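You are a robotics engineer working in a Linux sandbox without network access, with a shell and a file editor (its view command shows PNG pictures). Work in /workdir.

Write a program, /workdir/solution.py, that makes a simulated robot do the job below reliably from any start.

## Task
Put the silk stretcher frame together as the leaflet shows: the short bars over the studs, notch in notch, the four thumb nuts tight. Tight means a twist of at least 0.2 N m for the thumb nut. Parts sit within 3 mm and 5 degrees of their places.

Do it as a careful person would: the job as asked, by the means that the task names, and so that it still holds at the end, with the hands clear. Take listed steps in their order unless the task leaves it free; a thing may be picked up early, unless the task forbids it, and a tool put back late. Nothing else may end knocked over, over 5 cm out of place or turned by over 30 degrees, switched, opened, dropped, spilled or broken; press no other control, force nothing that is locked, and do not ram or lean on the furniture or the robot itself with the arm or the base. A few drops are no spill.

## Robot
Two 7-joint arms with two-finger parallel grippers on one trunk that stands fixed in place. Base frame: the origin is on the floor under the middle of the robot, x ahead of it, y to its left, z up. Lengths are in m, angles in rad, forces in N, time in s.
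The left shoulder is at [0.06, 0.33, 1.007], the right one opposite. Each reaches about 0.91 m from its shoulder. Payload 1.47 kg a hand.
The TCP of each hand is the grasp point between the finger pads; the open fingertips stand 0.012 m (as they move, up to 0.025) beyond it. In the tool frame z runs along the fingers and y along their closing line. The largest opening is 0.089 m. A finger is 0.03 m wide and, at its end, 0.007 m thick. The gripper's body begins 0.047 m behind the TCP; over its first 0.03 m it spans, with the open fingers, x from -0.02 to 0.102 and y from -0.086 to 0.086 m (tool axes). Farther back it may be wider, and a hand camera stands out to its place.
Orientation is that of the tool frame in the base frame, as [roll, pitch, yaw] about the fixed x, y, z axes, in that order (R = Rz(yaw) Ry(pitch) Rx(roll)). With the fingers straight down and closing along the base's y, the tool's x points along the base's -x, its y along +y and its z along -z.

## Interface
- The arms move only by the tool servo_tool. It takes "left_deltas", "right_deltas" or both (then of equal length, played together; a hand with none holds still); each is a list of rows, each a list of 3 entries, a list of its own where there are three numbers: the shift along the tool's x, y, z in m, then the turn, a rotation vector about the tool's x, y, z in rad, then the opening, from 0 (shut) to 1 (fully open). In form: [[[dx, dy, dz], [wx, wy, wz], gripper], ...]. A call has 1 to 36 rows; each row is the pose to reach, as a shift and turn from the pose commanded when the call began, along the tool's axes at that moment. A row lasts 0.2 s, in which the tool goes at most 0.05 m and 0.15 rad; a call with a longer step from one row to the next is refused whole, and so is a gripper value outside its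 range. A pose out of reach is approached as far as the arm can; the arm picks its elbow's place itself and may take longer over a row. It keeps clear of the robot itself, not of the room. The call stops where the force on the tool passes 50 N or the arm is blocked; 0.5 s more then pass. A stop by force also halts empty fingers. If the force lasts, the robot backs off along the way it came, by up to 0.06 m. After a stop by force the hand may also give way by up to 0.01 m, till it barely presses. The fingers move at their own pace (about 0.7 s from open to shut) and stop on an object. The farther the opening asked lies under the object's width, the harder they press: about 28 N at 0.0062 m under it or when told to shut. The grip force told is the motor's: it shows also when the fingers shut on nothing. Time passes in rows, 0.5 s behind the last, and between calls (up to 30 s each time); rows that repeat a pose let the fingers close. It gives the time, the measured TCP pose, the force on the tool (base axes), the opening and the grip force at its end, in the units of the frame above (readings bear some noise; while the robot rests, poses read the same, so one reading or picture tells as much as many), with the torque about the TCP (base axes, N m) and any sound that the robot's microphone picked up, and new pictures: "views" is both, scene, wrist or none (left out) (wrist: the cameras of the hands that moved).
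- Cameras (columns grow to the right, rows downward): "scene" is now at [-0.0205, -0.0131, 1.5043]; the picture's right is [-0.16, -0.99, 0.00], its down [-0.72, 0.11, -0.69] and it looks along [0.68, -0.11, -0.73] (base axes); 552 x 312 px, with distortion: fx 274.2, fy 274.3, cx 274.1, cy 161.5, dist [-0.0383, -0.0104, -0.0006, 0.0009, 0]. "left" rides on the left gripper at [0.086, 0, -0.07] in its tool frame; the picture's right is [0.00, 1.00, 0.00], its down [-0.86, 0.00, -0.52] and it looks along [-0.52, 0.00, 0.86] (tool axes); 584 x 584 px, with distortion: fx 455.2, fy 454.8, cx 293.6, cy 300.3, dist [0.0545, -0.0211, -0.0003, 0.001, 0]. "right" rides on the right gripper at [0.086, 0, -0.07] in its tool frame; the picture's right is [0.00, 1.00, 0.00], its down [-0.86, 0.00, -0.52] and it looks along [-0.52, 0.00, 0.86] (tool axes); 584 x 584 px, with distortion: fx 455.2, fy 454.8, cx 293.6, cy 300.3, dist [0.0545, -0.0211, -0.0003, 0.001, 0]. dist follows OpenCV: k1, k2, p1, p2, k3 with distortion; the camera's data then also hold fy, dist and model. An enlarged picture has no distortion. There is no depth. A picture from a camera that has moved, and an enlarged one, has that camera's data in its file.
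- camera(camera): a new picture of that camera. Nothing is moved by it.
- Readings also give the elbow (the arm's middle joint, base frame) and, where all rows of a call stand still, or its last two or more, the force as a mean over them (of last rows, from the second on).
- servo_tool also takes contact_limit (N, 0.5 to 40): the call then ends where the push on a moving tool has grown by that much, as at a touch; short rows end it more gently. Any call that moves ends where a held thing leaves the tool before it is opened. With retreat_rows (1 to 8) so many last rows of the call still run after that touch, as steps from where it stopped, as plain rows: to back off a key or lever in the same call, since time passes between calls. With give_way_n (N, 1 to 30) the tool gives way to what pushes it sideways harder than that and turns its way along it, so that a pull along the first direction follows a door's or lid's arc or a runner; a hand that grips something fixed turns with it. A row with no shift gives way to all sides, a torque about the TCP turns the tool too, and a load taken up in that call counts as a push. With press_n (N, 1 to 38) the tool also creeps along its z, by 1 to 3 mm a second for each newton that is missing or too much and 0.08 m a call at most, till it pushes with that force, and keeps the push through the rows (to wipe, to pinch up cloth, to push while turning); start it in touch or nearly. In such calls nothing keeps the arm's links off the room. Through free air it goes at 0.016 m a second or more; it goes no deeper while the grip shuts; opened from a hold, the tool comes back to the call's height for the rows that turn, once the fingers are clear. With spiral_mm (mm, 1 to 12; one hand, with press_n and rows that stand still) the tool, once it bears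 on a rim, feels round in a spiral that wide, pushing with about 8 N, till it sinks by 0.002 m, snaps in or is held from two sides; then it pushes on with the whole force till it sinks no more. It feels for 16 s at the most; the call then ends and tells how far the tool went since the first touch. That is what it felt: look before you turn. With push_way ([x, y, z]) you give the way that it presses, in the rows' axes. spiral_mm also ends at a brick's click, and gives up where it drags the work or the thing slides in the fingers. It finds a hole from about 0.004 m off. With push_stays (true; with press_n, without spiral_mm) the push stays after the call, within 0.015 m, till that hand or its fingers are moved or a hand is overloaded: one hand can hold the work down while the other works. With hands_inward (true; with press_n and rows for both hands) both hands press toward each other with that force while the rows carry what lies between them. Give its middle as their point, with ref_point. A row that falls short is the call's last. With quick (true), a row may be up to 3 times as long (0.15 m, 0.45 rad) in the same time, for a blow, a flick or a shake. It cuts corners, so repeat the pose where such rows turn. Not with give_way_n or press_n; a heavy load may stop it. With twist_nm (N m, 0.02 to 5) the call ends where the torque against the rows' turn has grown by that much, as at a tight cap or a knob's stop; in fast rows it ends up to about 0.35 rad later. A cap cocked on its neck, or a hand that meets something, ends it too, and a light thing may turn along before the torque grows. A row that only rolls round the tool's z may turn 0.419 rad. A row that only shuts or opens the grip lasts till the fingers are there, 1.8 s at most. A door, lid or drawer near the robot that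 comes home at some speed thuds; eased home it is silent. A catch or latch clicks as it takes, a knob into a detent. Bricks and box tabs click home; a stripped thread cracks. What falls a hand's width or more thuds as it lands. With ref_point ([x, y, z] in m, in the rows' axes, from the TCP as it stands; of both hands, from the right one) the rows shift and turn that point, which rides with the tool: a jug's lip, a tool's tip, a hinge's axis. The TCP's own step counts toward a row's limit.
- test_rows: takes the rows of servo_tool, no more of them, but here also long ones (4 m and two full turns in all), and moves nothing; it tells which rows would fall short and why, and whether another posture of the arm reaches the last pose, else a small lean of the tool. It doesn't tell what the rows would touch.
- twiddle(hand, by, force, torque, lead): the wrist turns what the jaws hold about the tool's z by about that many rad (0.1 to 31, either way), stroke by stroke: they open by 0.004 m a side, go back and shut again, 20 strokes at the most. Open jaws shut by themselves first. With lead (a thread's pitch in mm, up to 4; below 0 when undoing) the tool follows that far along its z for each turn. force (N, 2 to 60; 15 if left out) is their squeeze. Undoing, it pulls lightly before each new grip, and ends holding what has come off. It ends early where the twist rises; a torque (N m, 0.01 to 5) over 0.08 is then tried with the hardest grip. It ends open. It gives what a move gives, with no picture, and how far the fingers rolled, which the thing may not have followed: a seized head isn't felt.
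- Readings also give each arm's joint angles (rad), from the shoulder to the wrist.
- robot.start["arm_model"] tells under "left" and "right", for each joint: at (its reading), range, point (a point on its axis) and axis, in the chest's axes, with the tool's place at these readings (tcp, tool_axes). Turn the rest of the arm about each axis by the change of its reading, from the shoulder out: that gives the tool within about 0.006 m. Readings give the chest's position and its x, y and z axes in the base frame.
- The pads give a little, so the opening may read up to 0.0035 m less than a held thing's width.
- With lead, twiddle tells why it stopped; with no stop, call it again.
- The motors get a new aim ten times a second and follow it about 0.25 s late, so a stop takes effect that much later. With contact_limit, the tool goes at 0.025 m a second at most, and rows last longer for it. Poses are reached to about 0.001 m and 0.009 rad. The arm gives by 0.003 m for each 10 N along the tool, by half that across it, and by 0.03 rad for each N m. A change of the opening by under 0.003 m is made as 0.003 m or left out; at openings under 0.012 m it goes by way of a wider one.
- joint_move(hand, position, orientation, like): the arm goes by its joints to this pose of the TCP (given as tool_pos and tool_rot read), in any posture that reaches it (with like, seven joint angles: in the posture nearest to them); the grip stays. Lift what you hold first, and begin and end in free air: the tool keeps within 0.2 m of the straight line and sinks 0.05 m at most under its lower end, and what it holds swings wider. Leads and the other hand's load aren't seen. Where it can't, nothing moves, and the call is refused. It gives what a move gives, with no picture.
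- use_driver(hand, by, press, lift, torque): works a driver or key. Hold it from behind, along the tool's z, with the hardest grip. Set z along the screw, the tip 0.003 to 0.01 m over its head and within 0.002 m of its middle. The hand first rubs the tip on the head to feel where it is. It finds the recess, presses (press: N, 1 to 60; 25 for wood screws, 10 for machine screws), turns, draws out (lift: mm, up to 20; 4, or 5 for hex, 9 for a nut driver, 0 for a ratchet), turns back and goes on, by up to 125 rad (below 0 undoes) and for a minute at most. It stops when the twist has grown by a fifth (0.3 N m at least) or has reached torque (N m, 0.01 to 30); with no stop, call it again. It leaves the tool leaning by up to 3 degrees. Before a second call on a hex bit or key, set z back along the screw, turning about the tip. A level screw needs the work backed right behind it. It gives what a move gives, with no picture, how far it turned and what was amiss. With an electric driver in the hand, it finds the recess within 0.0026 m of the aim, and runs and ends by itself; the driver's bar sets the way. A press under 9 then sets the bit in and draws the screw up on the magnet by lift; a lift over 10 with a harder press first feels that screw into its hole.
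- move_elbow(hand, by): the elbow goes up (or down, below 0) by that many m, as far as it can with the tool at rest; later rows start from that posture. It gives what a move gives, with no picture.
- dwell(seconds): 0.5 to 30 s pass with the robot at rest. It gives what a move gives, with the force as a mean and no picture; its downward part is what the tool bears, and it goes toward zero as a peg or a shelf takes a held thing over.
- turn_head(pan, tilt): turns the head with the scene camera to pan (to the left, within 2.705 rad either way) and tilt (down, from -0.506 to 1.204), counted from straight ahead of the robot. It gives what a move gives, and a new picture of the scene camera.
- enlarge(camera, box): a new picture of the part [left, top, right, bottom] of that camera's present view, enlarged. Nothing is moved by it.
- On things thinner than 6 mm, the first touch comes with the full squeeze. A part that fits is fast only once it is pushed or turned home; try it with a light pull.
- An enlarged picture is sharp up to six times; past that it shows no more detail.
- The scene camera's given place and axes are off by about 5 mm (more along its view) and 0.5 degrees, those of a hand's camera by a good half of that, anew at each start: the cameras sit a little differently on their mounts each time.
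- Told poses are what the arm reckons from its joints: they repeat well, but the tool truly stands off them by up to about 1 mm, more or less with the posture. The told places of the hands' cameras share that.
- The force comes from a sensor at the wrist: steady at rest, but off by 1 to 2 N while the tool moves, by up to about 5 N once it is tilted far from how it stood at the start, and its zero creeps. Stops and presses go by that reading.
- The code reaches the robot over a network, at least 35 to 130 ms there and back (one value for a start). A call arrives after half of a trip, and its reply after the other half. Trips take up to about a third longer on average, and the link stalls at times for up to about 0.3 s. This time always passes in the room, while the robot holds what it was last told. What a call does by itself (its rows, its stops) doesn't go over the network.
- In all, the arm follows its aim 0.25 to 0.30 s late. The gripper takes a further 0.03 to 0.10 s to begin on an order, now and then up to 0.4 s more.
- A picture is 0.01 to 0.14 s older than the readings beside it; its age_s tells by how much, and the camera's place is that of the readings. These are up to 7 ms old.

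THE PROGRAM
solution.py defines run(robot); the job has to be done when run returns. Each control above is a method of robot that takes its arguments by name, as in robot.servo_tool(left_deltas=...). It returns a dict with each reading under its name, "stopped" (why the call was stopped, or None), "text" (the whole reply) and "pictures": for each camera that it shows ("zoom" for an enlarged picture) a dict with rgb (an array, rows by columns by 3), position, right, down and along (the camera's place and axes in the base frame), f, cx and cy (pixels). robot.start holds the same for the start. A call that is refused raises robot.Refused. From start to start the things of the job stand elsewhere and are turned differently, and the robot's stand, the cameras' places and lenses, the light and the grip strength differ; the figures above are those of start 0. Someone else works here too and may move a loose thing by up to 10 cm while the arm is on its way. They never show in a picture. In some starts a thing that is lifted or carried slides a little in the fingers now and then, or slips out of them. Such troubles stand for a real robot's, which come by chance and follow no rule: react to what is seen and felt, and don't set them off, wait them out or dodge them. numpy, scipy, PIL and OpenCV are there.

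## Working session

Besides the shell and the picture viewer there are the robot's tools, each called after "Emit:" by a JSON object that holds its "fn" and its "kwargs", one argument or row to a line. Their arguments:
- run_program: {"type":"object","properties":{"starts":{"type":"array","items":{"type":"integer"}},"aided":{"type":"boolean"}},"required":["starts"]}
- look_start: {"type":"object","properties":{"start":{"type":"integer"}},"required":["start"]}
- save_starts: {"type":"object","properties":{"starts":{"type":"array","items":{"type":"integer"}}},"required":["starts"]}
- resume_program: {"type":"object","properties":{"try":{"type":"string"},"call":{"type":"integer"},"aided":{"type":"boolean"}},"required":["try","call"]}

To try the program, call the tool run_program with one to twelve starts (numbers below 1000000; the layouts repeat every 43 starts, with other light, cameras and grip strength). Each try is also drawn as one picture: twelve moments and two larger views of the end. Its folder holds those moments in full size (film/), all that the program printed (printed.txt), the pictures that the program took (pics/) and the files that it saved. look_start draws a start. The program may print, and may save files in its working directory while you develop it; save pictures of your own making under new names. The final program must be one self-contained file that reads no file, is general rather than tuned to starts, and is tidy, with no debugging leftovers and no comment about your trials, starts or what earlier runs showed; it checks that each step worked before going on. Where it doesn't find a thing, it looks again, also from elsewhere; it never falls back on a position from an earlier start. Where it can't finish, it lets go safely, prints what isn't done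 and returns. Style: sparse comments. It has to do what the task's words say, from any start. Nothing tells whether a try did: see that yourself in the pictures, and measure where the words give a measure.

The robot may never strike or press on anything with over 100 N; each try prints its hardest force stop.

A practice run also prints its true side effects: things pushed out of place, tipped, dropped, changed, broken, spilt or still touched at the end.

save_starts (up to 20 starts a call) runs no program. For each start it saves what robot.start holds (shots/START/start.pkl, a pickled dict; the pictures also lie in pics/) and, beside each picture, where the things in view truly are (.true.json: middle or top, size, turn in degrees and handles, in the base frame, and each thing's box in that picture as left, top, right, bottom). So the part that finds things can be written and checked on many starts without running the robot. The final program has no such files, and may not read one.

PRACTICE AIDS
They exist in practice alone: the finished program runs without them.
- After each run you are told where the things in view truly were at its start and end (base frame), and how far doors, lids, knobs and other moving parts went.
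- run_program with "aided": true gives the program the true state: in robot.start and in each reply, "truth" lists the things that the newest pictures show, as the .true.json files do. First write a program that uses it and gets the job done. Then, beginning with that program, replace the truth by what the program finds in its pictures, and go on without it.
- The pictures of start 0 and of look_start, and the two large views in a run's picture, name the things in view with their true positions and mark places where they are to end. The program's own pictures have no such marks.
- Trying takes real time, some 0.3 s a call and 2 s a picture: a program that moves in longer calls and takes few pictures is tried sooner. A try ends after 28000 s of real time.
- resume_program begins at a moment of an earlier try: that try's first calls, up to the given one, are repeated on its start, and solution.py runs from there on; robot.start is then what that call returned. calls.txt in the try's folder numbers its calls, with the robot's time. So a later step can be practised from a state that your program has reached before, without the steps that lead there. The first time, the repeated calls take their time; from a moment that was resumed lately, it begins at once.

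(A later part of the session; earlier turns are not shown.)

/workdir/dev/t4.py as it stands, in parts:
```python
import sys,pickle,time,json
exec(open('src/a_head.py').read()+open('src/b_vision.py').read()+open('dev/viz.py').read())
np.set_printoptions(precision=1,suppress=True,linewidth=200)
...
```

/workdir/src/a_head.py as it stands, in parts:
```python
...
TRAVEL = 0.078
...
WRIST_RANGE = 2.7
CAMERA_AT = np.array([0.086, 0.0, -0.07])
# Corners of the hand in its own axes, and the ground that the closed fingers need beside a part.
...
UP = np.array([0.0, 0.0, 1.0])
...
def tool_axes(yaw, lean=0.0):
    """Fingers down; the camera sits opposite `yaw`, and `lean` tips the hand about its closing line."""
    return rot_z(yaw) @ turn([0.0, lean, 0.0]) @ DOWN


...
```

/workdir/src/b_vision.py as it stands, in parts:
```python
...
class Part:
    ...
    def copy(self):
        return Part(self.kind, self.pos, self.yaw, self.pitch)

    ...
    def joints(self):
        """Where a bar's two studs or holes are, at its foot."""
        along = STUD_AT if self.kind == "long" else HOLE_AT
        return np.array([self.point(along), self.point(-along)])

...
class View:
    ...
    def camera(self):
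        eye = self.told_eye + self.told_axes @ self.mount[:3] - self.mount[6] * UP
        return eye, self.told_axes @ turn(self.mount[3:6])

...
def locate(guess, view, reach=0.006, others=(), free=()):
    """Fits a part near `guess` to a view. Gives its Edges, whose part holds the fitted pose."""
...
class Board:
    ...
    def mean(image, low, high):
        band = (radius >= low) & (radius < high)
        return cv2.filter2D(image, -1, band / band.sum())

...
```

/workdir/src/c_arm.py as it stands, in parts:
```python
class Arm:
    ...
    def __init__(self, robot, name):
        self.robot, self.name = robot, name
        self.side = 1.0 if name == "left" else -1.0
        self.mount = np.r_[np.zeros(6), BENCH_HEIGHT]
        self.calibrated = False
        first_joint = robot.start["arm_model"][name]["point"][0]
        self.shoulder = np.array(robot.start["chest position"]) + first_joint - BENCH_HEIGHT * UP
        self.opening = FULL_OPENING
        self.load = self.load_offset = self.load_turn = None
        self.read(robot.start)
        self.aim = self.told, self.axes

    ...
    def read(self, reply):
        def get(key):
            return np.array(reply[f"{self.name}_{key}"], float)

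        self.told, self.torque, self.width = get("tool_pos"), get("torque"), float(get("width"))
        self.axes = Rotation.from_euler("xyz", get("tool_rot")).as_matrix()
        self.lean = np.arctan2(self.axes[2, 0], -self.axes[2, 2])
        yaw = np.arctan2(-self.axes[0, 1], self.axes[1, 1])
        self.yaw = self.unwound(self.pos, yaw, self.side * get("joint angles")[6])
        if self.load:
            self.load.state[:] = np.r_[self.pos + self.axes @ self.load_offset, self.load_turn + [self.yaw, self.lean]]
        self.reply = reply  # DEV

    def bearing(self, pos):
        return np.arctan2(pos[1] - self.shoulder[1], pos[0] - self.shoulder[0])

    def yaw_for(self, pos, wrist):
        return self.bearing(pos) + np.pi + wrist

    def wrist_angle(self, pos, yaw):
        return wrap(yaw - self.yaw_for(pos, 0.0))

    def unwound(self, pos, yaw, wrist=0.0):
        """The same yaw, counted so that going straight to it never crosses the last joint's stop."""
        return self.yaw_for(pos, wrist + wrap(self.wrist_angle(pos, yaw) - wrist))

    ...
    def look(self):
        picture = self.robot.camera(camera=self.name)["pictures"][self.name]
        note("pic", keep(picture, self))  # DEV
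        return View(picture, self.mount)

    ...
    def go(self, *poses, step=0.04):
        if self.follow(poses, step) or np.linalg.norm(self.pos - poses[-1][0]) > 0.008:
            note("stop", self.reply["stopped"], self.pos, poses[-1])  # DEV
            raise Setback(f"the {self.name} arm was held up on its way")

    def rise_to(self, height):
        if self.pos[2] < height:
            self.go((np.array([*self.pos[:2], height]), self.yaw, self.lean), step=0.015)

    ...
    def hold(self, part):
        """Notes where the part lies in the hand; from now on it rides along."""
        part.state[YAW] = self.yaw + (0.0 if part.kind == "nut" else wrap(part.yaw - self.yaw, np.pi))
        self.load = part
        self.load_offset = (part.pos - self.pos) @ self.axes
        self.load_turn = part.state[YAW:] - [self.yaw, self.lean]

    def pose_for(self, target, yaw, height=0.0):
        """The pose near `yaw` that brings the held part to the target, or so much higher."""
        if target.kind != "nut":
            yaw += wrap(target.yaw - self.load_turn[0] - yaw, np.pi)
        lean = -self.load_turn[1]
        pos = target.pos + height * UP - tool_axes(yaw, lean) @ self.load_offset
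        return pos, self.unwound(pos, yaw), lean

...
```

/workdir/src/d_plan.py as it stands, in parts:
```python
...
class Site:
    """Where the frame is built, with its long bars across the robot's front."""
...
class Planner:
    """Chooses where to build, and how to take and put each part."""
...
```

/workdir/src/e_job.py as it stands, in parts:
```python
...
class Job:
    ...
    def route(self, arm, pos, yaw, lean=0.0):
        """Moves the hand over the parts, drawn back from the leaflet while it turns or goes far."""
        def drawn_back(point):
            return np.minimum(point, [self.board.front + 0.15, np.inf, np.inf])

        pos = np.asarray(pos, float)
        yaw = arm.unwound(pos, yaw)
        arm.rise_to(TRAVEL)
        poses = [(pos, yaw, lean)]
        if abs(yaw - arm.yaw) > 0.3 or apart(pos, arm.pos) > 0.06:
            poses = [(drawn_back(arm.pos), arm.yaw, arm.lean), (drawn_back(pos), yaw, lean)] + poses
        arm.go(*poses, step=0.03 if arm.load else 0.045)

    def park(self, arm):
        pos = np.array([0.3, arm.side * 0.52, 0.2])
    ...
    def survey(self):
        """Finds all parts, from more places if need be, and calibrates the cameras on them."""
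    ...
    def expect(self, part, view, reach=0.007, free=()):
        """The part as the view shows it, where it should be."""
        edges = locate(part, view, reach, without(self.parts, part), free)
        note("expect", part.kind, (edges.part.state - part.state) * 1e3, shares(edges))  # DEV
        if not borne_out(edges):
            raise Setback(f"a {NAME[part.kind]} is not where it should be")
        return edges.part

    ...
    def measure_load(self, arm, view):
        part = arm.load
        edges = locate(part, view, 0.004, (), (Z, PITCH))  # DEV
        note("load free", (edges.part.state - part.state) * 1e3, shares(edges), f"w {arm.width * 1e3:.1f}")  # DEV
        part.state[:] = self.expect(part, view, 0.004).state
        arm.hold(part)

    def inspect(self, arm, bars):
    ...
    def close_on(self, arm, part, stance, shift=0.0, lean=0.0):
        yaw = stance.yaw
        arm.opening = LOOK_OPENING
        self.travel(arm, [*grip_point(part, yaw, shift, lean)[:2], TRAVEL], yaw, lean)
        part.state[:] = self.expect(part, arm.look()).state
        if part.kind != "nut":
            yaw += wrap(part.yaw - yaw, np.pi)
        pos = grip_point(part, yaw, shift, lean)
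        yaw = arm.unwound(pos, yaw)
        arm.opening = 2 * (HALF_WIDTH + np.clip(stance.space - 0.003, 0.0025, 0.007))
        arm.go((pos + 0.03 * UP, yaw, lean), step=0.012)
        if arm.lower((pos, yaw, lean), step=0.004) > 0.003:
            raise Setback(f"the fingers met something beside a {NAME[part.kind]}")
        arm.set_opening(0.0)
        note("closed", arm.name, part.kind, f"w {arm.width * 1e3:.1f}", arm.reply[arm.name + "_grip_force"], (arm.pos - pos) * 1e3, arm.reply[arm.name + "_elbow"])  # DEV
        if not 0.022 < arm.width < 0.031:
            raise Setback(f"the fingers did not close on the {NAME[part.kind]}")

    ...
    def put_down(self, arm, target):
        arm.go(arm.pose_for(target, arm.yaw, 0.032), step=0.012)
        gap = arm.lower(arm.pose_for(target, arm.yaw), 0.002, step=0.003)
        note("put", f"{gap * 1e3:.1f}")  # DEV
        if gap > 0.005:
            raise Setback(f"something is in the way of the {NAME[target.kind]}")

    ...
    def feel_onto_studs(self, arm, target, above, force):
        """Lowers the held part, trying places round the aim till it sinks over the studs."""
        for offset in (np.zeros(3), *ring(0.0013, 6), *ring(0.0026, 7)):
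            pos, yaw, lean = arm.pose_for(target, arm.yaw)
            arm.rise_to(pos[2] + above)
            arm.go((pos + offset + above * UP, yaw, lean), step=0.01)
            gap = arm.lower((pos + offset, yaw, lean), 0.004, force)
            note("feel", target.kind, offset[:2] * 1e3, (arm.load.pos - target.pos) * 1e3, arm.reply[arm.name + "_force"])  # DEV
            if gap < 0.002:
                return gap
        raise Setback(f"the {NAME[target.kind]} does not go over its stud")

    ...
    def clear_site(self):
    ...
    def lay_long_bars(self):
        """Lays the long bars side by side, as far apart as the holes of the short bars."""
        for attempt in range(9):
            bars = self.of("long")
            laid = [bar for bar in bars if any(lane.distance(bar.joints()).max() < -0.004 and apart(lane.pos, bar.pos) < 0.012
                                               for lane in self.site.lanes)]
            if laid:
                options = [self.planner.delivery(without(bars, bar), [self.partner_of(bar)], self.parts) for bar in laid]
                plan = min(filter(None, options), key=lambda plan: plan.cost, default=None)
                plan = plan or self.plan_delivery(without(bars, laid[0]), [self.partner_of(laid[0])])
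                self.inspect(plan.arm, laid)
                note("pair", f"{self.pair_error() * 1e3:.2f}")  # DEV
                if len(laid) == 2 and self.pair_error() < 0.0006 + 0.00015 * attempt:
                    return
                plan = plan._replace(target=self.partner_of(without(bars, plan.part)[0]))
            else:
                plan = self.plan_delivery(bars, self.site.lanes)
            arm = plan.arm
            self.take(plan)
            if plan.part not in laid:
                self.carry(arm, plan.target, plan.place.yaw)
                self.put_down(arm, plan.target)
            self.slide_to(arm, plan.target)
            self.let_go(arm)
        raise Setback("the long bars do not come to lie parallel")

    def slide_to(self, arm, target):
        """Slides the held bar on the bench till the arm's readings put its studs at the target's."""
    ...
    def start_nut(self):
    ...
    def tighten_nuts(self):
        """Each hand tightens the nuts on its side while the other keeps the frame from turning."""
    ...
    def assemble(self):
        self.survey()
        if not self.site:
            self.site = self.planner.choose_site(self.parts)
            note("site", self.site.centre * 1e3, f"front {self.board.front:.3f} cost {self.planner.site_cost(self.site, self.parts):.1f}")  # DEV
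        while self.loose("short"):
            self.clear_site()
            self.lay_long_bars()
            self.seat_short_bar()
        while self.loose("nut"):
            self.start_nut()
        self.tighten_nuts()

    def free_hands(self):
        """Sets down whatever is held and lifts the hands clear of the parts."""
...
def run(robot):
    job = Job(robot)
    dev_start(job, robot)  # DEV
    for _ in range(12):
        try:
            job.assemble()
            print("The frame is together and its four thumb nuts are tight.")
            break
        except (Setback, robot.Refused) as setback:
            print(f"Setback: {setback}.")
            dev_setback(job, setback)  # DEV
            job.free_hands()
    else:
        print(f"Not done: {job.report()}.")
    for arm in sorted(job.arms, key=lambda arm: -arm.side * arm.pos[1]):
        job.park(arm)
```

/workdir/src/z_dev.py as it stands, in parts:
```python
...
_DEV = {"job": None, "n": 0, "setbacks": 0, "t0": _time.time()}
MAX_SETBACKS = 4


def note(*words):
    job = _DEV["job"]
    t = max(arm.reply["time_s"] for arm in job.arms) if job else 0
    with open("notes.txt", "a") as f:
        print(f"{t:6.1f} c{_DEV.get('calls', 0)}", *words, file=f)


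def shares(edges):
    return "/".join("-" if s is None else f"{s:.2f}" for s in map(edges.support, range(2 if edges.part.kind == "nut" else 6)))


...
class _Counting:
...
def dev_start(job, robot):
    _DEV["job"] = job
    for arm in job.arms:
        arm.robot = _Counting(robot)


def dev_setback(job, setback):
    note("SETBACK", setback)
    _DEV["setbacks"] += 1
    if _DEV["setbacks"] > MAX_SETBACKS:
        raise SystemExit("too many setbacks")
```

Emit:
{"fn": "resume_program", "kwargs": {
  "try": "015_start5",
  "call": 169
}}

```text
start 5: the program ran to its end; ended at 302 s after 7 calls; force stops 0; side effects: frame nut is still touched; picture: runs/017_start5/film.png
truly, at the start (base frame, m): long frame bar middle [0.535, -0.172, 0.914], turned -81.0 degrees; long frame bar middle [0.427, -0.199, 0.914], turned 91.0 degrees; short frame bar middle [0.517, 0.016, 0.909], turned 5.0 degrees; short frame bar middle [0.475, -0.406, 0.909], turned -9.0 degrees; thumb nut middle [0.579, 0.111, 0.907], turned 99.0 degrees; thumb nut middle [0.542, -0.475, 0.907], turned -107.0 degrees; thumb nut middle [0.478, 0.105, 0.907], turned 112.0 degrees; thumb nut middle [0.45, -0.475, 0.907], turned -8.0 degrees
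truly, at the end (base frame, m): long frame bar middle [0.539, -0.18, 0.914], turned -90.0 degrees; long frame bar middle [0.408, -0.179, 0.914], turned 89.0 degrees; short frame bar middle [0.474, -0.064, 0.909], turned -1.0 degrees; short frame bar middle [0.473, -0.294, 0.909], turned -1.0 degrees; thumb nut middle [0.41, -0.064, 0.931], turned 114.0 degrees; thumb nut middle [0.538, -0.295, 0.931], turned -174.0 degrees; thumb nut middle [0.3, 0.52, 1.078], turned -180.0 degrees; thumb nut middle [0.407, -0.294, 0.931], turned -57.0 degrees; frame leaflet middle [0.749, -0.25, 1.02], turned -90.0 degrees
up 279.7 [0.3895, -0.0532, 1.098] [-3.14, 0.003, 0.747] [0.2709, 0.3309, 1.2171] [2.892, -0.813, -1.347, 1.482, -0.81, 1.794, 2.157] None
   TEXT ["left joints allow a turn about the tool's z of: [5.236, -1.222]"]
jm 283.8 [0.3005, -0.52, 1.1001] [-3.141, -0.003, 0.326] [-0.041, -0.273, 1.2809] [-0.55, -0.576, -0.084, 2.18, -0.044, 1.534, -0.946] None
   TEXT []
refused it found no way there; nothing moved
jm 289.7 [0.3899, 0.2003, 1.0998] [3.141, -0.004, -2.875] [0.0169, 0.399, 1.2929] [0.801, -0.438, -0.328, 2.056, -0.134, 1.506, -2.361] None
   TEXT []
jm 293.1 [0.3005, 0.5201, 1.0999] [-3.14, 0.0, 0.667] [-0.017, 0.2429, 1.2809] [-0.803, -0.576, 0.094, 2.178, 0.051, 1.536, -0.059] None
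   TEXT []
jm 297.3 [0.3997, 0.1006, 1.05] [3.14, -0.003, -1.096] [0.138, -0.2349, 1.278] [0.86, 0.248, 0.051, 1.492, -0.016, 1.405, 2.009] None
   TEXT []
jm 302.3 [0.3998, -0.4005, 1.05] [3.138, -0.002, 1.794] [-0.0279, -0.3841, 1.2861] [0.335, -0.506, -0.428, 2.231, -0.202, 1.379, -1.799] None
   TEXT []
```

```bash
cd /workdir; python - <<'EOF'
import re
def sub(path,old,new):
    s=open(path).read(); assert s.count(old)==1,(path,old,s.count(old)); open(path,'w').write(s.replace(old,new))
sub('src/a_head.py','CAMERA_AT = np.array([0.086, 0.0, -0.07])','CAMERA_AT = np.array([0.0863, 0.0, -0.07])')
A='src/c_arm.py'
sub(A,'        self.calibrated = False\n','')
sub(A,'''        self.load = self.load_offset = self.load_turn = None
''','''        self.load = self.load_offset = self.load_turn = None
        self.biases = []
''')
sub(A,'''        self.told, self.torque, self.width = get("tool_pos"), get("torque"), float(get("width"))
        self.axes = Rotation.from_euler("xyz", get("tool_rot")).as_matrix()
''','''        self.joints, self.torque, self.width = get("joint angles"), get("torque"), float(get("width"))
        self.axes = Rotation.from_euler("xyz", get("tool_rot")).as_matrix()
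        # The position readings are brought into line with the camera's told place.
        picture = (reply.get("pictures") or {}).get(self.name)
        if picture:
            self.biases.append(picture["position"] - self.axes @ CAMERA_AT - get("tool_pos"))
        self.told = get("tool_pos") + (self.biases[-1] if picture else np.mean(self.biases, axis=0))
''')
sub(A,'self.side * get("joint angles")[6])','self.side * self.joints[6])')
sub(A,'''        picture = self.robot.camera(camera=self.name)["pictures"][self.name]
''','''        reply = self.robot.camera(camera=self.name)
        self.read(reply)
        picture = reply["pictures"][self.name]
''')
sub(A,'''    def rise_to(self, height):''','''    def is_twisted(self):
        """Whether the shoulder joints have wound up against each other, as they do over many moves."""
        return abs(self.joints[2]) > 0.9

    def untwist(self, pos, yaw):
        """Goes by the joints to a pose in free air, with the elbow upright; gives whether there was a way."""
        posture = [-self.side * self.bearing(pos), 0.0, 0.0, 1.6, 0.0, 1.6, self.side * self.wrist_angle(pos, yaw)]
        try:
            self.read(self.robot.joint_move(hand=self.name, position=(pos + self.mount[6] * UP).tolist(), like=posture,
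                                            orientation=Rotation.from_matrix(tool_axes(yaw)).as_euler("xyz").tolist()))
        except self.robot.Refused:
            note("untwist refused", self.name, self.pos, pos, self.joints)  # DEV
            return False
        note("untwisted", self.name, self.pos, self.joints)  # DEV
        self.aim = self.told, self.axes
        return True

    def rise_to(self, height):''')
sub(A,'''note("stop", self.reply["stopped"], self.pos, poses[-1])''','''note("stop", self.reply["stopped"], self.pos, poses[-1], self.joints, [l for l in self.reply["text"].splitlines() if not l.startswith(("left_", "right_", "time", "chest", "head"))])''')
J='src/e_job.py'
sub(J,'''        pos = np.asarray(pos, float)
        yaw = arm.unwound(pos, yaw)
        arm.rise_to(TRAVEL)
        poses''','''        pos = np.asarray(pos, float)
        yaw = arm.unwound(pos, yaw)
        arm.rise_to(TRAVEL)
        if arm.is_twisted() and not arm.load:
            note("twisted", arm.name, arm.pos, arm.joints)  # DEV
            start, end, side = (np.array([self.board.front + 0.04, y, 0.22]) for y in (arm.pos[1], pos[1], arm.side * 0.3))
            arm.go((drawn_back(arm.pos), arm.yaw, arm.lean), (start, arm.yaw, 0.0))
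            arm.untwist(end, yaw) or arm.untwist(side, arm.yaw_for(side, 0.0))
        poses''')
sub(J,'''        edges = locate(part, view, 0.004, (), (Z, PITCH))  # DEV
        note("load free", (edges.part.state - part.state) * 1e3, shares(edges), f"w {arm.width * 1e3:.1f}")  # DEV
        part.state[:] = self.expect(part, view, 0.004).state
        arm.hold(part)
''','''        seen = self.expect(part, view, 0.005, (Z, PITCH))
        if abs(seen.pos[2] - part.pos[2]) < 0.001 and abs(seen.pitch - part.pitch) < (0.03 if part.kind == "nut" else 0.012):
            seen = self.expect(part, view, 0.005)
        else:
            note("SLID")  # DEV
        part.state[:] = seen.state
        arm.hold(part)
''')
sub(J,'''(arm.pos - pos) * 1e3, arm.reply[arm.name + "_elbow"])''','''(arm.pos - pos) * 1e3, arm.joints)''')
sub(J,'''            pos, yaw, lean = arm.pose_for(target, arm.yaw)
            arm.rise_to(pos[2] + above)
            arm.go(''','''            if offset.any():
                arm.rise_to(arm.pose_for(target, arm.yaw, above)[0][2])
                self.measure_load(arm, arm.look())
            pos, yaw, lean = arm.pose_for(target, arm.yaw)
            arm.go(''')
sub(J,'''                self.put_down(arm, plan.target)
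            self.slide_to(arm, plan.target)
''','''                self.put_down(arm, plan.target)
            if laid:
                self.slide_to(arm, plan.target)
''')
sub(J,'''        self.survey()
        if not self.site:''','''        if not dev_resumed():  # DEV
            self.survey()  # DEV
        self.survey()  # FINAL
        if not self.site:''')
sub(J,'''            self.clear_site()
''','''            dev_mark(self)  # DEV
            self.clear_site()
''')
sub(J,'''            self.start_nut()
        self.tighten_nuts()''','''            dev_mark(self)  # DEV
            self.start_nut()
        dev_mark(self)  # DEV
        self.tighten_nuts()''')
sub(J,'''            dev_setback(job, setback)  # DEV
            job.free_hands()''','''            dev_setback(job, setback)  # DEV
            job.free_hands()
            dev_mark(job)  # DEV''')
Z='src/z_dev.py'
sub(Z,'''        arm.robot = _Counting(robot)
''','''        arm.robot = _Counting(robot)
    if _RESUME:
        import base64, zlib
        d = pickle.loads(zlib.decompress(base64.b64decode(_RESUME)))
        _DEV["calls"] = d["calls"]
        _DEV["resumed"] = not _RESURVEY
        for arm, state in zip(job.arms, d["arms"]):
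            arm.__dict__.update(state)
        job.board.__dict__.update(d["board"])
        job.parts = [Part(k, s[:3], *s[3:]) for k, s in d["parts"]]
        job.tight = [job.parts[i] for i in d["tight"]]
        job.site = d["site"] and Site(*d["site"])
        job.planner = Planner(job.arms, job.board) if d["site"] else None


def dev_resumed():
    return _DEV.pop("resumed", False)


def dev_mark(job):
    d = dict(calls=_DEV.get("calls", 0), board={k: np.float32(v) if np.ndim(v) else v for k, v in job.board.__dict__.items()},
             arms=[{k: v for k, v in arm.__dict__.items() if k not in ("robot", "reply", "load")} for arm in job.arms],
             parts=[(p.kind, p.state.copy()) for p in job.parts], tight=[i for i, p in enumerate(job.parts) if p in job.tight],
             site=job.site and tuple(job.site.centre[:2]))
    pickle.dump(d, open(f"state_{d['calls']}.pkl", "wb"))
    note("mark")
''')
sub(Z,'MAX_SETBACKS = 4','MAX_SETBACKS = 4\n_RESUME, _RESURVEY = None, False')
EOF
cat > build.sh <<'EOF'
#!/bin/bash
# build.sh [final | resume STATE.pkl [survey]]
cd /workdir
if [ "$1" = final ]; then cat src/[a-e]_*.py | grep -v '# DEV$' | sed 's/  # FINAL$//' > solution.py
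else cat src/[a-e]_*.py src/z_dev.py | grep -v '# FINAL$' > solution.py; fi
if [ "$1" = resume ]; then python -c "
import base64,zlib,sys
print('_RESUME, _RESURVEY =', repr(base64.b64encode(zlib.compress(open('$2','rb').read()))), ',', bool('$3'))" >> solution.py; fi
python -m py_compile solution.py && wc -l solution.py
EOF
./build.sh
```

```text
1388 solution.py
```

Emit:
{"fn": "run_program", "kwargs": {
  "starts": [5,0]
}}

```text
start 5: the program crashed; ended at 7 s after 3 calls; force stops 0; side effects: none; picture: runs/018_start5/film.png
truly, at the start (base frame, m): long frame bar middle [0.535, -0.172, 0.914], turned -81.0 degrees; long frame bar middle [0.427, -0.199, 0.914], turned 91.0 degrees; short frame bar middle [0.517, 0.016, 0.909], turned 5.0 degrees; short frame bar middle [0.475, -0.406, 0.909], turned -9.0 degrees; thumb nut middle [0.579, 0.111, 0.907], turned 99.0 degrees; thumb nut middle [0.542, -0.475, 0.907], turned -107.0 degrees; thumb nut middle [0.478, 0.105, 0.907], turned 112.0 degrees; thumb nut middle [0.45, -0.475, 0.907], turned -8.0 degrees
truly, at the end (base frame, m): long frame bar middle [0.535, -0.172, 0.914], turned -81.0 degrees; long frame bar middle [0.427, -0.199, 0.914], turned 91.0 degrees; short frame bar middle [0.517, 0.016, 0.909], turned 5.0 degrees; short frame bar middle [0.475, -0.406, 0.909], turned -9.0 degrees; thumb nut middle [0.579, 0.111, 0.907], turned 99.0 degrees; thumb nut middle [0.542, -0.475, 0.907], turned -107.0 degrees; thumb nut middle [0.478, 0.105, 0.907], turned 112.0 degrees; thumb nut middle [0.45, -0.475, 0.907], turned -8.0 degrees
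Traceback (most recent call last):
  File "solution.py", line 1290, in run
    job.assemble()
    ~~~~~~~~~~~~^^
  File "solution.py", line 1254, in assemble
    self.survey()  # DEV
    ~~~~~~~~~~~^^
  File "solution.py", line 949, in survey
    views = self.tour([(0.07, 0.3, 0.25, -2.6), (0.07, 0.11, 0.25, -2.6)])
  File "solution.py", line 944, in tour
    views.append(arm.look())
                 ~~~~~~~~^^
  File "solution.py", line 592, in look
    self.read(reply)
    ~~~~~~~~~^^^^^^^
  File "solution.py", line 553, in read
    self.joints, self.torque, self.width = get("joint angles"), get("torque"), float(get("width"))
                                           ~~~^^^^^^^^^^^^^^^^
  File "solution.py", line 551, in get
    return np.array(reply[f"{self.name}_{key}"], float)
                    ~~~~~^^^^^^^^^^^^^^^^^^^^^^
KeyError: 'left_joint angles'

start 0: the program crashed; ended at 8 s after 3 calls; force stops 0; side effects: none; picture: runs/018_start0/film.png
truly, at the start (base frame, m): long frame bar middle [0.602, -0.151, 0.914], turned 89.0 degrees; long frame bar middle [0.54, -0.13, 0.914], turned -85.0 degrees; short frame bar middle [0.45, 0.046, 0.909], turned 99.0 degrees; short frame bar middle [0.573, -0.389, 0.909], turned -11.0 degrees; thumb nut middle [0.474, -0.163, 0.907], turned -163.0 degrees; thumb nut middle [0.577, -0.462, 0.907], turned -180.0 degrees; thumb nut middle [0.414, -0.169, 0.907], turned 41.0 degrees; thumb nut middle [0.458, -0.314, 0.907], turned -18.0 degrees
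truly, at the end (base frame, m): long frame bar middle [0.602, -0.151, 0.914], turned 89.0 degrees; long frame bar middle [0.54, -0.13, 0.914], turned -85.0 degrees; short frame bar middle [0.45, 0.046, 0.909], turned 99.0 degrees; short frame bar middle [0.573, -0.389, 0.909], turned -11.0 degrees; thumb nut middle [0.474, -0.163, 0.907], turned -163.0 degrees; thumb nut middle [0.577, -0.462, 0.907], turned -180.0 degrees; thumb nut middle [0.414, -0.169, 0.907], turned 41.0 degrees; thumb nut middle [0.458, -0.314, 0.907], turned -18.0 degrees
Traceback (most recent call last):
  File "solution.py", line 1290, in run
    job.assemble()
    ~~~~~~~~~~~~^^
  File "solution.py", line 1254, in assemble
    self.survey()  # DEV
    ~~~~~~~~~~~^^
  File "solution.py", line 949, in survey
    views = self.tour([(0.07, 0.3, 0.25, -2.6), (0.07, 0.11, 0.25, -2.6)])
  File "solution.py", line 944, in tour
    views.append(arm.look())
                 ~~~~~~~~^^
  File "solution.py", line 592, in look
    self.read(reply)
    ~~~~~~~~~^^^^^^^
  File "solution.py", line 553, in read
    self.joints, self.torque, self.width = get("joint angles"), get("torque"), float(get("width"))
                                           ~~~^^^^^^^^^^^^^^^^
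  File "solution.py", line 551, in get
    return np.array(reply[f"{self.name}_{key}"], float)
                    ~~~~~^^^^^^^^^^^^^^^^^^^^^^
KeyError: 'left_joint angles'
```

```bash
cd /workdir; grep -v -e ' pic ' -e expect runs/018_start5/notes.txt | cut -c1-260
```

```text
grep: runs/018_start5/notes.txt: No such file or directory
```

```bash
cd /workdir; cat > dev/ed.py <<'EOF'
def sub(path,old,new):
    s=open(path).read(); assert s.count(old)==1,(path,old,s.count(old)); open(path,'w').write(s.replace(old,new))
H,V,A,P,J,Z=('src/a_head.py','src/b_vision.py','src/c_arm.py','src/d_plan.py','src/e_job.py','src/z_dev.py')
EOF
python - <<'EOF'
exec(open('dev/ed.py').read())
sub(A,'''        reply = self.robot.camera(camera=self.name)
        self.read(reply)
        picture = reply["pictures"][self.name]
''','''        pictures = self.robot.camera(camera=self.name)["pictures"]
        self.read({**self.reply, "pictures": pictures})
        picture = pictures[self.name]
''')
sub(A,'        self.reply = reply  # DEV\n','')
sub(A,'''        self.joints, self.torque,''','''        self.reply = reply
        self.joints, self.torque,''')
EOF
./build.sh
```

```text
1388 solution.py
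```

Emit:
{"fn": "run_program", "kwargs": {
  "starts": [5,0]
}}

```text
start 5: the program ran to its end; ended at 724 s after 345 calls; force stops 0; side effects: none; picture: runs/019_start5/film.png
truly, at the start (base frame, m): long frame bar middle [0.535, -0.172, 0.914], turned -81.0 degrees; long frame bar middle [0.427, -0.199, 0.914], turned 91.0 degrees; short frame bar middle [0.517, 0.016, 0.909], turned 5.0 degrees; short frame bar middle [0.475, -0.406, 0.909], turned -9.0 degrees; thumb nut middle [0.579, 0.111, 0.907], turned 99.0 degrees; thumb nut middle [0.542, -0.475, 0.907], turned -107.0 degrees; thumb nut middle [0.478, 0.105, 0.907], turned 112.0 degrees; thumb nut middle [0.45, -0.475, 0.907], turned -8.0 degrees
truly, at the end (base frame, m): long frame bar middle [0.537, -0.179, 0.914], turned -91.0 degrees; long frame bar middle [0.407, -0.178, 0.914], turned 89.0 degrees; short frame bar middle [0.473, -0.064, 0.909], turned 0.0 degrees; short frame bar middle [0.471, -0.293, 0.909], turned -1.0 degrees; thumb nut middle [0.409, -0.063, 0.925], turned -97.0 degrees; thumb nut middle [0.536, -0.294, 0.925], turned -10.0 degrees; thumb nut middle [0.538, -0.064, 0.925], turned -179.0 degrees; thumb nut middle [0.406, -0.293, 0.925], turned 91.0 degrees
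The frame is together and its four thumb nuts are tight.

start 0: the program ran to its end; ended at 792 s after 355 calls; force stops 0; side effects: none; picture: runs/019_start0/film.png
truly, at the start (base frame, m): long frame bar middle [0.602, -0.151, 0.914], turned 89.0 degrees; long frame bar middle [0.54, -0.13, 0.914], turned -85.0 degrees; short frame bar middle [0.45, 0.046, 0.909], turned 99.0 degrees; short frame bar middle [0.573, -0.389, 0.909], turned -11.0 degrees; thumb nut middle [0.474, -0.163, 0.907], turned -163.0 degrees; thumb nut middle [0.577, -0.462, 0.907], turned -180.0 degrees; thumb nut middle [0.414, -0.169, 0.907], turned 41.0 degrees; thumb nut middle [0.458, -0.314, 0.907], turned -18.0 degrees
truly, at the end (base frame, m): long frame bar middle [0.455, 0.035, 0.914], turned 90.0 degrees; long frame bar middle [0.585, 0.038, 0.914], turned -90.0 degrees; short frame bar middle [0.519, 0.151, 0.909], turned -179.0 degrees; short frame bar middle [0.52, -0.079, 0.909], turned 1.0 degrees; thumb nut middle [0.584, 0.153, 0.925], turned -58.0 degrees; thumb nut middle [0.455, -0.08, 0.925], turned 140.0 degrees; thumb nut middle [0.454, 0.15, 0.925], turned 142.0 degrees; thumb nut middle [0.585, -0.077, 0.925], turned -92.0 degrees
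The frame is together and its four thumb nuts are tight.
```

```bash
cd /workdir; ls runs | tail -2; grep -v -e ' pic ' -e expect $(ls -d runs/*_start5 | tail -1)/notes.txt | cut -c1-260
```

```text
019_start0
019_start5
  21.2 c10 survey 4 s[515  16   0  90] n[477 104   0   0] s[ 474 -407    0 -142] n[ 450 -476    0    0] n[576 111   0   0] n[ 542 -475    0    0] l[  426  -200     0 -1544] l[  534  -172     0 -1408]
  27.2 c12 twisted right [ 0.47 -0.4   0.12] [ 1.07 -0.49 -1.04  2.09 -0.43  1.33 -1.83]
  31.1 c14 untwisted right [ 0.38 -0.4   0.22] [-0.21 -0.5  -0.01  2.07 -0.01  1.57 -0.84]
  42.4 c22 calibrated right [  1.87  -2.2    1.03  -2.96  -3.48   2.64 898.19] 18
  63.7 c33 calibrated left [ -1.76   0.52   8.04   1.29   5.07  -0.62 899.92] 15
  63.7 c33 site [ 470. -180.    0.] front 0.340 cost 0.2
  63.7 c33 mark
  63.7 c33 take right long [ 535.47 -172.      0.  ] -> [ 535. -180.    0.] cost 0.1 shift 0 lean 0.0 space 0.069
  82.3 c40 closed right long w 28.0 24.8 [-0.37 -0.3  -0.2 ] [ 0.18  0.14  0.15  1.99 -0.02  1.01 -1.4 ]
  90.0 c46 put 0.2
  97.4 c51 pair 22.38
  97.4 c51 take right long [ 427.23 -199.5     0.  ] -> [ 405.72 -180.17    0.  ] cost 0.1 shift 0 lean 0.0 space 0.070
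 106.0 c56 closed right long w 28.0 24.6 [0.11 0.24 0.83] [ 0.29 -0.22  0.05  2.4   0.02  0.97 -1.27]
 113.3 c62 put -0.1
 114.3 c63 slide 0.34
 120.7 c67 pair 0.81
 120.7 c67 take right short [ 473.41 -405.6     0.  ] -> [ 471.8  -294.87    0.  ] cost 0.0 shift 0 lean 0.0 space 0.034
 128.5 c72 closed right short w 28.0 25.1 [-0.    0.16  0.11] [-0.18 -0.12 -0.    2.29 -0.    0.97 -0.03]
 137.7 c78 feel short [0. 0.] [-0.09  0.1  -0.01] [-1.1, -0.4, 2.7]
 140.3 c81 mark
 142.8 c83 pair 0.69
 142.8 c83 take right long [ 405.96 -180.23    0.  ] -> [ 405.59 -179.97    0.  ] cost 0.1 shift 0 lean 0.0 space 0.086
 151.5 c88 closed right long w 28.0 24.8 [ 0.32 -0.14 -0.5 ] [ 0.36 -0.26  0.04  2.43  0.01  0.97 -1.18]
 152.7 c90 slide 0.90
 153.7 c91 slide 0.41
 160.4 c95 pair 0.53
 160.4 c95 take left short [517.54  15.81   0.  ] -> [470.13 -64.88   0.  ] cost 0.1 shift 0 lean 0.0 space 0.022
 173.0 c101 closed left short w 28.0 25.0 [ 0.92  0.48 -0.04] [ 1.22  0.4  -0.72  1.74  0.3   1.11  0.49]
 181.8 c107 feel short [0. 0.] [ 0.38 -0.11  0.29] [0.0, -0.3, 0.3]
 184.4 c110 mark
 184.4 c110 take right nut [ 541.09 -473.99    0.  ] -> [ 538.96 -294.91   23.5 ] cost 0.0 shift 0 lean 0.0 space 0.060
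 197.3 c117 closed right nut w 26.8 25.1 [ 0.   -0.79 -0.49] [-0.14  0.15 -0.16  1.98  0.03  1.02 -0.05]
 208.2 c124 feel nut [0. 0.] [0.31 0.35 0.61] [0.1, -0.2, 0.3]
 213.3 c128 mark
 213.3 c128 take right nut [ 448.99 -474.73    0.  ] -> [ 404.79 -294.88   23.5 ] cost 0.0 shift 0 lean 0.0 space 0.120
 221.5 c133 closed right nut w 26.8 24.6 [ 0.33  0.18 -0.08] [ 0.06 -0.15 -0.4   2.3  -0.07  0.98 -0.03]
 232.1 c140 feel nut [0. 0.] [-0.29  0.32  0.2 ] [0.2, -0.1, 0.6]
 236.8 c144 mark
 236.8 c144 take left nut [579.46 110.77   0.  ] -> [403.93 -64.48  23.5 ] cost 0.1 shift 0 lean 0.0 space 0.062
 252.4 c151 closed left nut w 26.8 24.7 [-0.52 -0.56  0.05] [ 2.54 -1.13 -1.52  1.62 -1.13  1.59 -1.32]
 265.9 c159 feel nut [0. 0.] [-0.45 -0.22  0.18] [-0.4, -0.3, 0.2]
 270.9 c163 mark
 270.9 c163 take left nut [477.39 104.49   0.  ] -> [537.4  -64.35  23.5 ] cost 0.0 shift 0 lean 0.0 space 0.115
 270.9 c163 twisted left [ 0.41 -0.07  0.09] [ 2.86 -0.95 -1.46  1.7  -0.94  1.59 -0.89]
 276.5 c165 untwisted left [0.38 0.1  0.22] [ 0.61 -0.28  0.    1.89  0.    1.53  0.08]
 283.4 c170 closed left nut w 26.8 24.7 [ 0.5   0.65 -0.37] [ 0.55  0.05 -0.05  2.09  0.    1.   -0.03]
 293.3 c177 feel nut [0. 0.] [ 0.52 -0.24  0.31] [-0.8, 0.0, 0.9]
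 298.1 c181 mark
 312.1 c187 closed right short w 28.0 24.8 [-0.17  0.6   0.33] [ 0.2  -0.14 -0.11  2.31 -0.02  0.97  0.1 ]
 322.6 c192 nut at [408.17 -64.04  24.05] ['0.62/1.00', '0.96/1.00']
 336.1 c194 strokes [-0.48  0.16 -0.18] wrist 1.51 [ 0.02 -0.04  0.01] [-0.3, -0.1, 0.2] None
 345.1 c195 strokes [-0.08 -0.14  0.42] wrist 1.50 [ 0.   -0.13  0.  ] [-0.9, 0.0, 0.4] None
 354.7 c196 strokes [-0.08  0.06 -0.08] wrist 1.50 [ 0.04 -0.09  0.  ] [-0.6, -0.2, 0.1] None
 364.5 c197 strokes [-0.28  0.36 -0.38] wrist 1.50 [ 0.02 -0.12  0.  ] [-0.8, -0.1, 0.0] None
 374.9 c198 strokes [-0.08 -0.04  0.52] wrist 1.51 [ 0.04 -0.09  0.  ] [-0.6, -0.2, 0.4] None
 384.0 c199 strokes [0.42 0.06 0.42] wrist 1.50 [ 0.01 -0.13  0.  ] [-0.7, 0.0, 0.4] None
 386.1 c200 strokes [ 0.12  0.26 -0.38] wrist 0.02 [ 0.02 -0.05 -0.07] [-0.3, -0.2, 0.2] stopped in row 6 (left hand): the torque grew by the amount asked; the commanded pose is now the measured one
 402.6 c217 twists [ 0.02  0.06 -0.01  0.07  0.02  0.09  0.14  0.17  0.16  0.21  0.22  0.27  0.26  0.32] w 25.2
 419.7 c227 nut at [538.06 -64.73  23.61] ['0.69/1.00', '1.00/1.00']
 432.2 c229 strokes [0.53 0.24 0.03] wrist 1.51 [-0.06 -0.06  0.01] [-0.4, 0.5, 0.1] None
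 441.2 c230 strokes [0.13 0.24 0.13] wrist 1.51 [ 0.01 -0.05  0.01] [-0.4, 0.0, 0.1] None
 451.4 c231 strokes [0.43 0.14 0.43] wrist 1.50 [-0.01 -0.05  0.01] [-0.3, 0.1, -0.1] None
 460.8 c232 strokes [ 0.63 -0.26  0.13] wrist 1.50 [ 0.01 -0.09  0.01] [-0.6, 0.0, 0.5] None
 471.2 c233 strokes [ 0.43 -0.26  0.13] wrist 1.50 [ 0.01 -0.05 -0.01] [-0.4, 0.0, 0.2] None
 481.4 c234 strokes [ 0.13 -0.76  0.13] wrist 1.51 [ 0.03 -0.05 -0.01] [-0.3, -0.1, 0.3] None
 483.7 c235 strokes [ 0.23 -0.56 -0.17] wrist 0.48 [ 0.02 -0.07 -0.09] [0.1, 0.5, 0.6] stopped in row 5 (left hand): the torque grew by the amount asked; the commanded pose is now the measured one
 500.2 c253 twists [ 0.03  0.02  0.   -0.02 -0.08 -0.08  0.06  0.14  0.15  0.2   0.22  0.25  0.29  0.3   0.34] w 25.2
 517.1 c265 closed left short w 28.0 24.6 [0.32 0.08 0.23] [ 0.66  0.37  0.12  1.67 -0.05  1.1   0.79]
 526.2 c270 nut at [ 404.66 -293.34   23.88] ['1.00/1.00', '1.00/1.00']
 539.5 c272 strokes [-0.3  -0.32 -0.48] wrist 1.50 [0.01 0.03 0.  ] [0.2, 0.0, 0.3] None
 550.2 c273 strokes [-0.3  -0.02  0.32] wrist 1.50 [-0.02  0.02  0.  ] [0.2, 0.2, 0.0] None
 561.0 c274 strokes [-0.3  -0.22 -0.58] wrist 1.51 [0.01 0.03 0.  ] [0.3, 0.0, 0.4] None
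 571.7 c275 strokes [-0.4   0.48 -0.68] wrist 1.51 [0.01 0.02 0.  ] [0.2, 0.0, 0.2] None
 581.1 c276 strokes [-0.1   0.08 -0.68] wrist 1.50 [0.06 0.03 0.  ] [0.2, -0.3, -0.1] None
 590.7 c277 strokes [-0.    0.18 -0.68] wrist 1.50 [0.05 0.03 0.  ] [0.3, -0.2, 0.2] None
 592.3 c278 strokes [-0.1  -0.02 -0.18] wrist 1.21 [ 0.1  -0.05 -0.05] [0.0, 0.3, 0.7] stopped in row 4 (right hand): the torque grew by the amount asked; the commanded pose is now the measured one
 607.4 c296 twists [ 0.08  0.07  0.04  0.02  0.   -0.03 -0.07 -0.1   0.08  0.19  0.23  0.22  0.16  0.3   0.36] w 25.2
 624.7 c306 nut at [ 534.92 -293.95   23.88] ['0.98/1.00', '1.00/1.00']
 637.2 c308 strokes [-0.27 -0.02 -0.08] wrist 1.50 [0.03 0.   0.  ] [0.1, -0.1, 0.3] None
 646.6 c309 strokes [-0.07  0.58  0.42] wrist 1.51 [0.06 0.04 0.  ] [0.3, -0.3, 0.3] None
 655.8 c310 strokes [-0.07  0.58  0.22] wrist 1.50 [ 0.06  0.03 -0.01] [0.2, -0.2, 0.4] None
 666.0 c311 strokes [-0.07  0.78 -0.08] wrist 1.51 [ 0.03 -0.02  0.  ] [-0.2, -0.1, 0.4] None
 676.4 c312 strokes [-0.57  0.18 -0.38] wrist 1.51 [0.03 0.03 0.  ] [0.2, -0.2, 0.2] None
 687.2 c313 strokes [-0.67  0.38 -0.08] wrist 1.51 [0.05 0.03 0.01] [0.1, -0.3, 0.4] None
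 689.5 c314 strokes [0.13 0.18 0.52] wrist 0.26 [-0.05 -0.01 -0.16] [0.4, -0.4, 0.1] stopped in row 6 (right hand): the torque grew by the amount asked; the commanded pose is now the measured one
 710.1 c337 twists [ 0.17  0.17  0.17  0.11  0.11  0.11  0.07  0.08  0.05  0.03  0.01 -0.01 -0.06 -0.08  0.01  0.22  0.22  0.19  0.21  0.31] w 25.2
```

View /workdir/runs/019_start0/film.png

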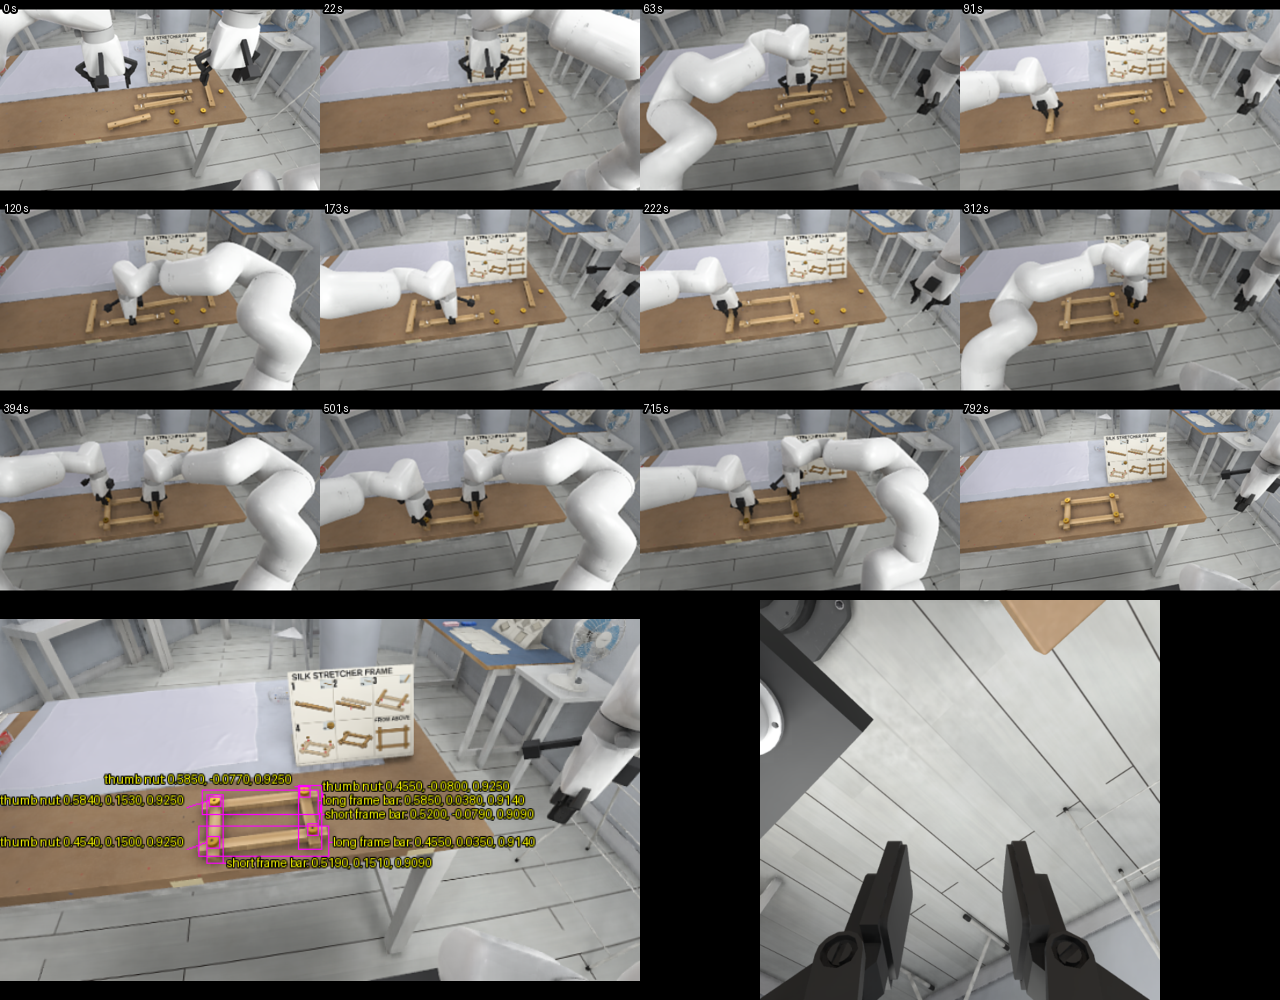

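```bash
cd /workdir; cp -r src dev/src_v1; grep -v -e ' pic ' -e expect -e strokes -e mark runs/019_start0/notes.txt | cut -c1-200
```

```text
  22.2 c10 survey 4 n[ 474 -166    0    0] n[ 415 -170    0    0] n[ 457 -316    0    0] l[  539  -134     0 -1492] s[ 572 -389    0 -184] l[ 600 -154    0 1554] n[ 575 -462    0    0] s[  449    45  
  27.6 c12 twisted right [ 0.52 -0.28  0.12] [ 1.05 -0.08 -0.91  1.94 -0.07  1.25 -2.15]
  31.8 c14 untwisted right [ 0.43 -0.28  0.22] [ 0.25 -0.34 -0.09  1.94 -0.03  1.53 -0.74]
  43.6 c22 calibrated right [  2.64  -0.42  -3.48  -2.1   -5.23   3.08 899.83] 19
  66.3 c33 calibrated left [  0.07   0.88  -0.41   0.13   5.3   -9.15 900.24] 23
  66.3 c33 site [520.  30.   0.] front 0.390 cost 1.0
  66.3 c33 take left short [450.22  46.05   0.  ] -> [515. 225.   0.] cost 0.9 shift 0 lean 0.0 space 0.042
  80.0 c39 closed left short w 27.9 27.9 [ 0.14  0.12 -0.49] [ 0.71  0.08 -0.08  2.06  0.01  1.   -0.79]
  90.4 c45 put 0.0
  93.0 c47 take right long [ 602.22 -150.61   -0.  ] -> [455.  30.   0.] cost 0.1 shift 0 lean 0.0 space 0.021
 109.3 c54 closed right long w 27.9 27.4 [-0.06  0.18  0.05] [ 0.46  0.37 -0.16  1.67  0.07  1.11 -1.27]
 119.3 c60 put 0.1
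 127.5 c65 pair 58.38
 127.5 c65 take right long [ 540.53 -130.37   -0.  ] -> [584.76  30.34   0.  ] cost 0.1 shift 0 lean 0.0 space 0.032
 136.8 c70 closed right long w 27.9 28.3 [-0.   -0.55 -0.16] [ 0.52  0.2  -0.14  1.9   0.04  1.04 -1.28]
 146.0 c76 put -0.1
 147.1 c77 slide 0.59
 157.7 c82 pair 1.00
 157.7 c82 take left long [455.91  29.75   0.  ] -> [456.01  32.62   0.  ] cost 0.1 shift 0 lean 0.0 space 0.092
 167.0 c87 closed left long w 27.9 28.0 [0.27 0.23 0.08] [ 0.43  0.13  0.23  2.   -0.04  1.01 -0.88]
 168.3 c89 slide 0.69
 169.3 c90 slide 0.75
 170.4 c91 slide 0.75
 171.5 c92 slide 1.02
 172.5 c93 slide 1.45
 180.5 c98 pair 0.38
 180.5 c98 take right short [ 572.94 -388.91   -0.  ] -> [522.11 -81.57   0.  ] cost 0.0 shift 0 lean 0.0 space 0.034
 192.2 c104 closed right short w 27.9 28.5 [ 0.16 -0.25  0.29] [ 0.28  0.21 -0.43  1.92  0.1   1.03  0.01]
 203.1 c110 feel short [0. 0.] [ 1.03  0.27 -0.11] [-1.3, -0.2, 4.3]
 213.7 c116 pair 0.28
 213.7 c116 take left short [515.39 225.36   0.  ] -> [519.52 148.67   0.  ] cost 0.0 shift 0 lean 0.0 space 0.037
 222.3 c121 closed left short w 27.9 28.0 [-0.13 -0.26 -0.19] [ 0.2   0.03  0.02  2.12 -0.    0.99  0.23]
 231.5 c127 feel short [0. 0.] [ 0.69 -0.44  0.1 ] [0.4, -0.1, 0.5]
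 234.2 c130 take right nut [ 576.   -462.02    0.  ] -> [457.38 -82.11  23.5 ] cost 0.0 shift 0 lean 0.0 space 0.149
 246.7 c137 closed right nut w 26.0 28.4 [0.61 0.7  0.39] [ 0.42  0.32 -0.75  1.84  0.25  1.08 -0.16]
 246.7 c138 SLID
 258.5 c144 feel nut [0. 0.] [-0.51 -0.44  1.77] [0.4, -0.7, -0.3]
 263.5 c148 take right nut [ 458.38 -314.54    0.  ] -> [586.42 -81.31  23.5 ] cost 0.0 shift 0 lean 0.0 space 0.111
 271.8 c153 closed right nut w 25.2 27.7 [-0.28  0.5  -0.3 ] [ 0.74 -0.25 -0.67  2.36 -0.18  0.99  0.18]
 271.8 c154 SLID
 283.0 c160 feel nut [0. 0.] [0.12 0.49 2.96] [0.6, -0.4, 0.1]
 287.2 c164 feel nut [1.3 0. ] [ 0.79 -1.01  1.57] [0.2, -0.8, -0.2]
 292.2 c168 take left nut [ 474.64 -162.64    0.  ] -> [583.27 148.35  23.5 ] cost 0.3 shift 0 lean 0.0 space 0.019
 292.2 c168 twisted right [ 0.59 -0.08  0.09] [ 1.18  0.6  -1.04  1.46  0.54  1.39  1.18]
 298.3 c170 untwisted right [ 0.43 -0.52  0.22] [-0.56 -0.19  0.07  1.81  0.02  1.53  1.67]
 310.0 c176 closed left nut w 24.8 27.7 [ 1.08  0.1  -0.52] [ 0.59  0.68  0.43  1.24 -0.28  1.28  0.23]
 310.0 c177 SLID
 321.1 c183 feel nut [0. 0.] [ 0.15 -0.71  2.1 ] [-0.1, -0.6, 0.1]
 325.0 c187 feel nut [1.3 0. ] [ 1.17 -0.06  2.9 ] [0.0, -0.2, 0.0]
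 329.1 c191 feel nut [0.65 1.13] [0.99 1.25 3.5 ] [0.5, -0.2, 0.4]
 333.2 c195 feel nut [-0.65  1.13] [-0.88  1.31  3.49] [-0.1, 0.1, 0.3]
 337.4 c199 feel nut [-1.3  0. ] [-1.63 -0.05  0.67] [0.3, 0.2, -1.8]
 342.4 c203 take right nut [ 414.46 -169.02    0.  ] -> [454.31 149.83  23.5 ] cost 0.0 shift 0 lean 0.0 space 0.038
 356.8 c209 closed right nut w 26.4 27.7 [ 1.19 -0.44 -0.39] [ 0.25 -0.23  0.17  2.39  0.04  0.98 -0.13]
 367.7 c216 feel nut [0. 0.] [0.35 0.61 0.2 ] [0.3, -0.2, 0.6]
 380.4 c225 closed right short w 27.9 28.1 [ 0.21 -0.1   0.2 ] [ 0.57  0.21 -0.08  1.89  0.02  1.04  0.46]
 390.5 c230 nut at [584.09 153.11  23.43] ['0.69/1.00', '1.00/1.00']
 470.4 c250 twists [ 0.07  0.05  0.01 -0.02 -0.07 -0.08  0.03  0.24  0.35] w 25.2
 488.1 c260 nut at [454.42 149.54  23.78] ['0.69/1.00', '1.00/1.00']
 575.7 c290 twists [ 0.08  0.07  0.06  0.12  0.09  0.07  0.06  0.03  0.02 -0.05 -0.06  0.11  0.14  0.16  0.17  0.22  0.26  0.22  0.32] w 24.8
 594.9 c302 closed left short w 27.9 27.9 [ 0.21 -0.11 -0.03] [ 0.15  0.11  0.24  2.02 -0.04  1.01  0.42]
 604.8 c307 nut at [455.3 -81.1  24.1] ['1.00/1.00', '1.00/1.00']
 683.7 c323 twists [0.16 0.21 0.23 0.24 0.35] w 26.0
 701.6 c333 nut at [585.33 -78.02  24.3 ] ['1.00/1.00', '1.00/1.00']
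 777.0 c346 twists [0.3  0.33] w 25.2
```

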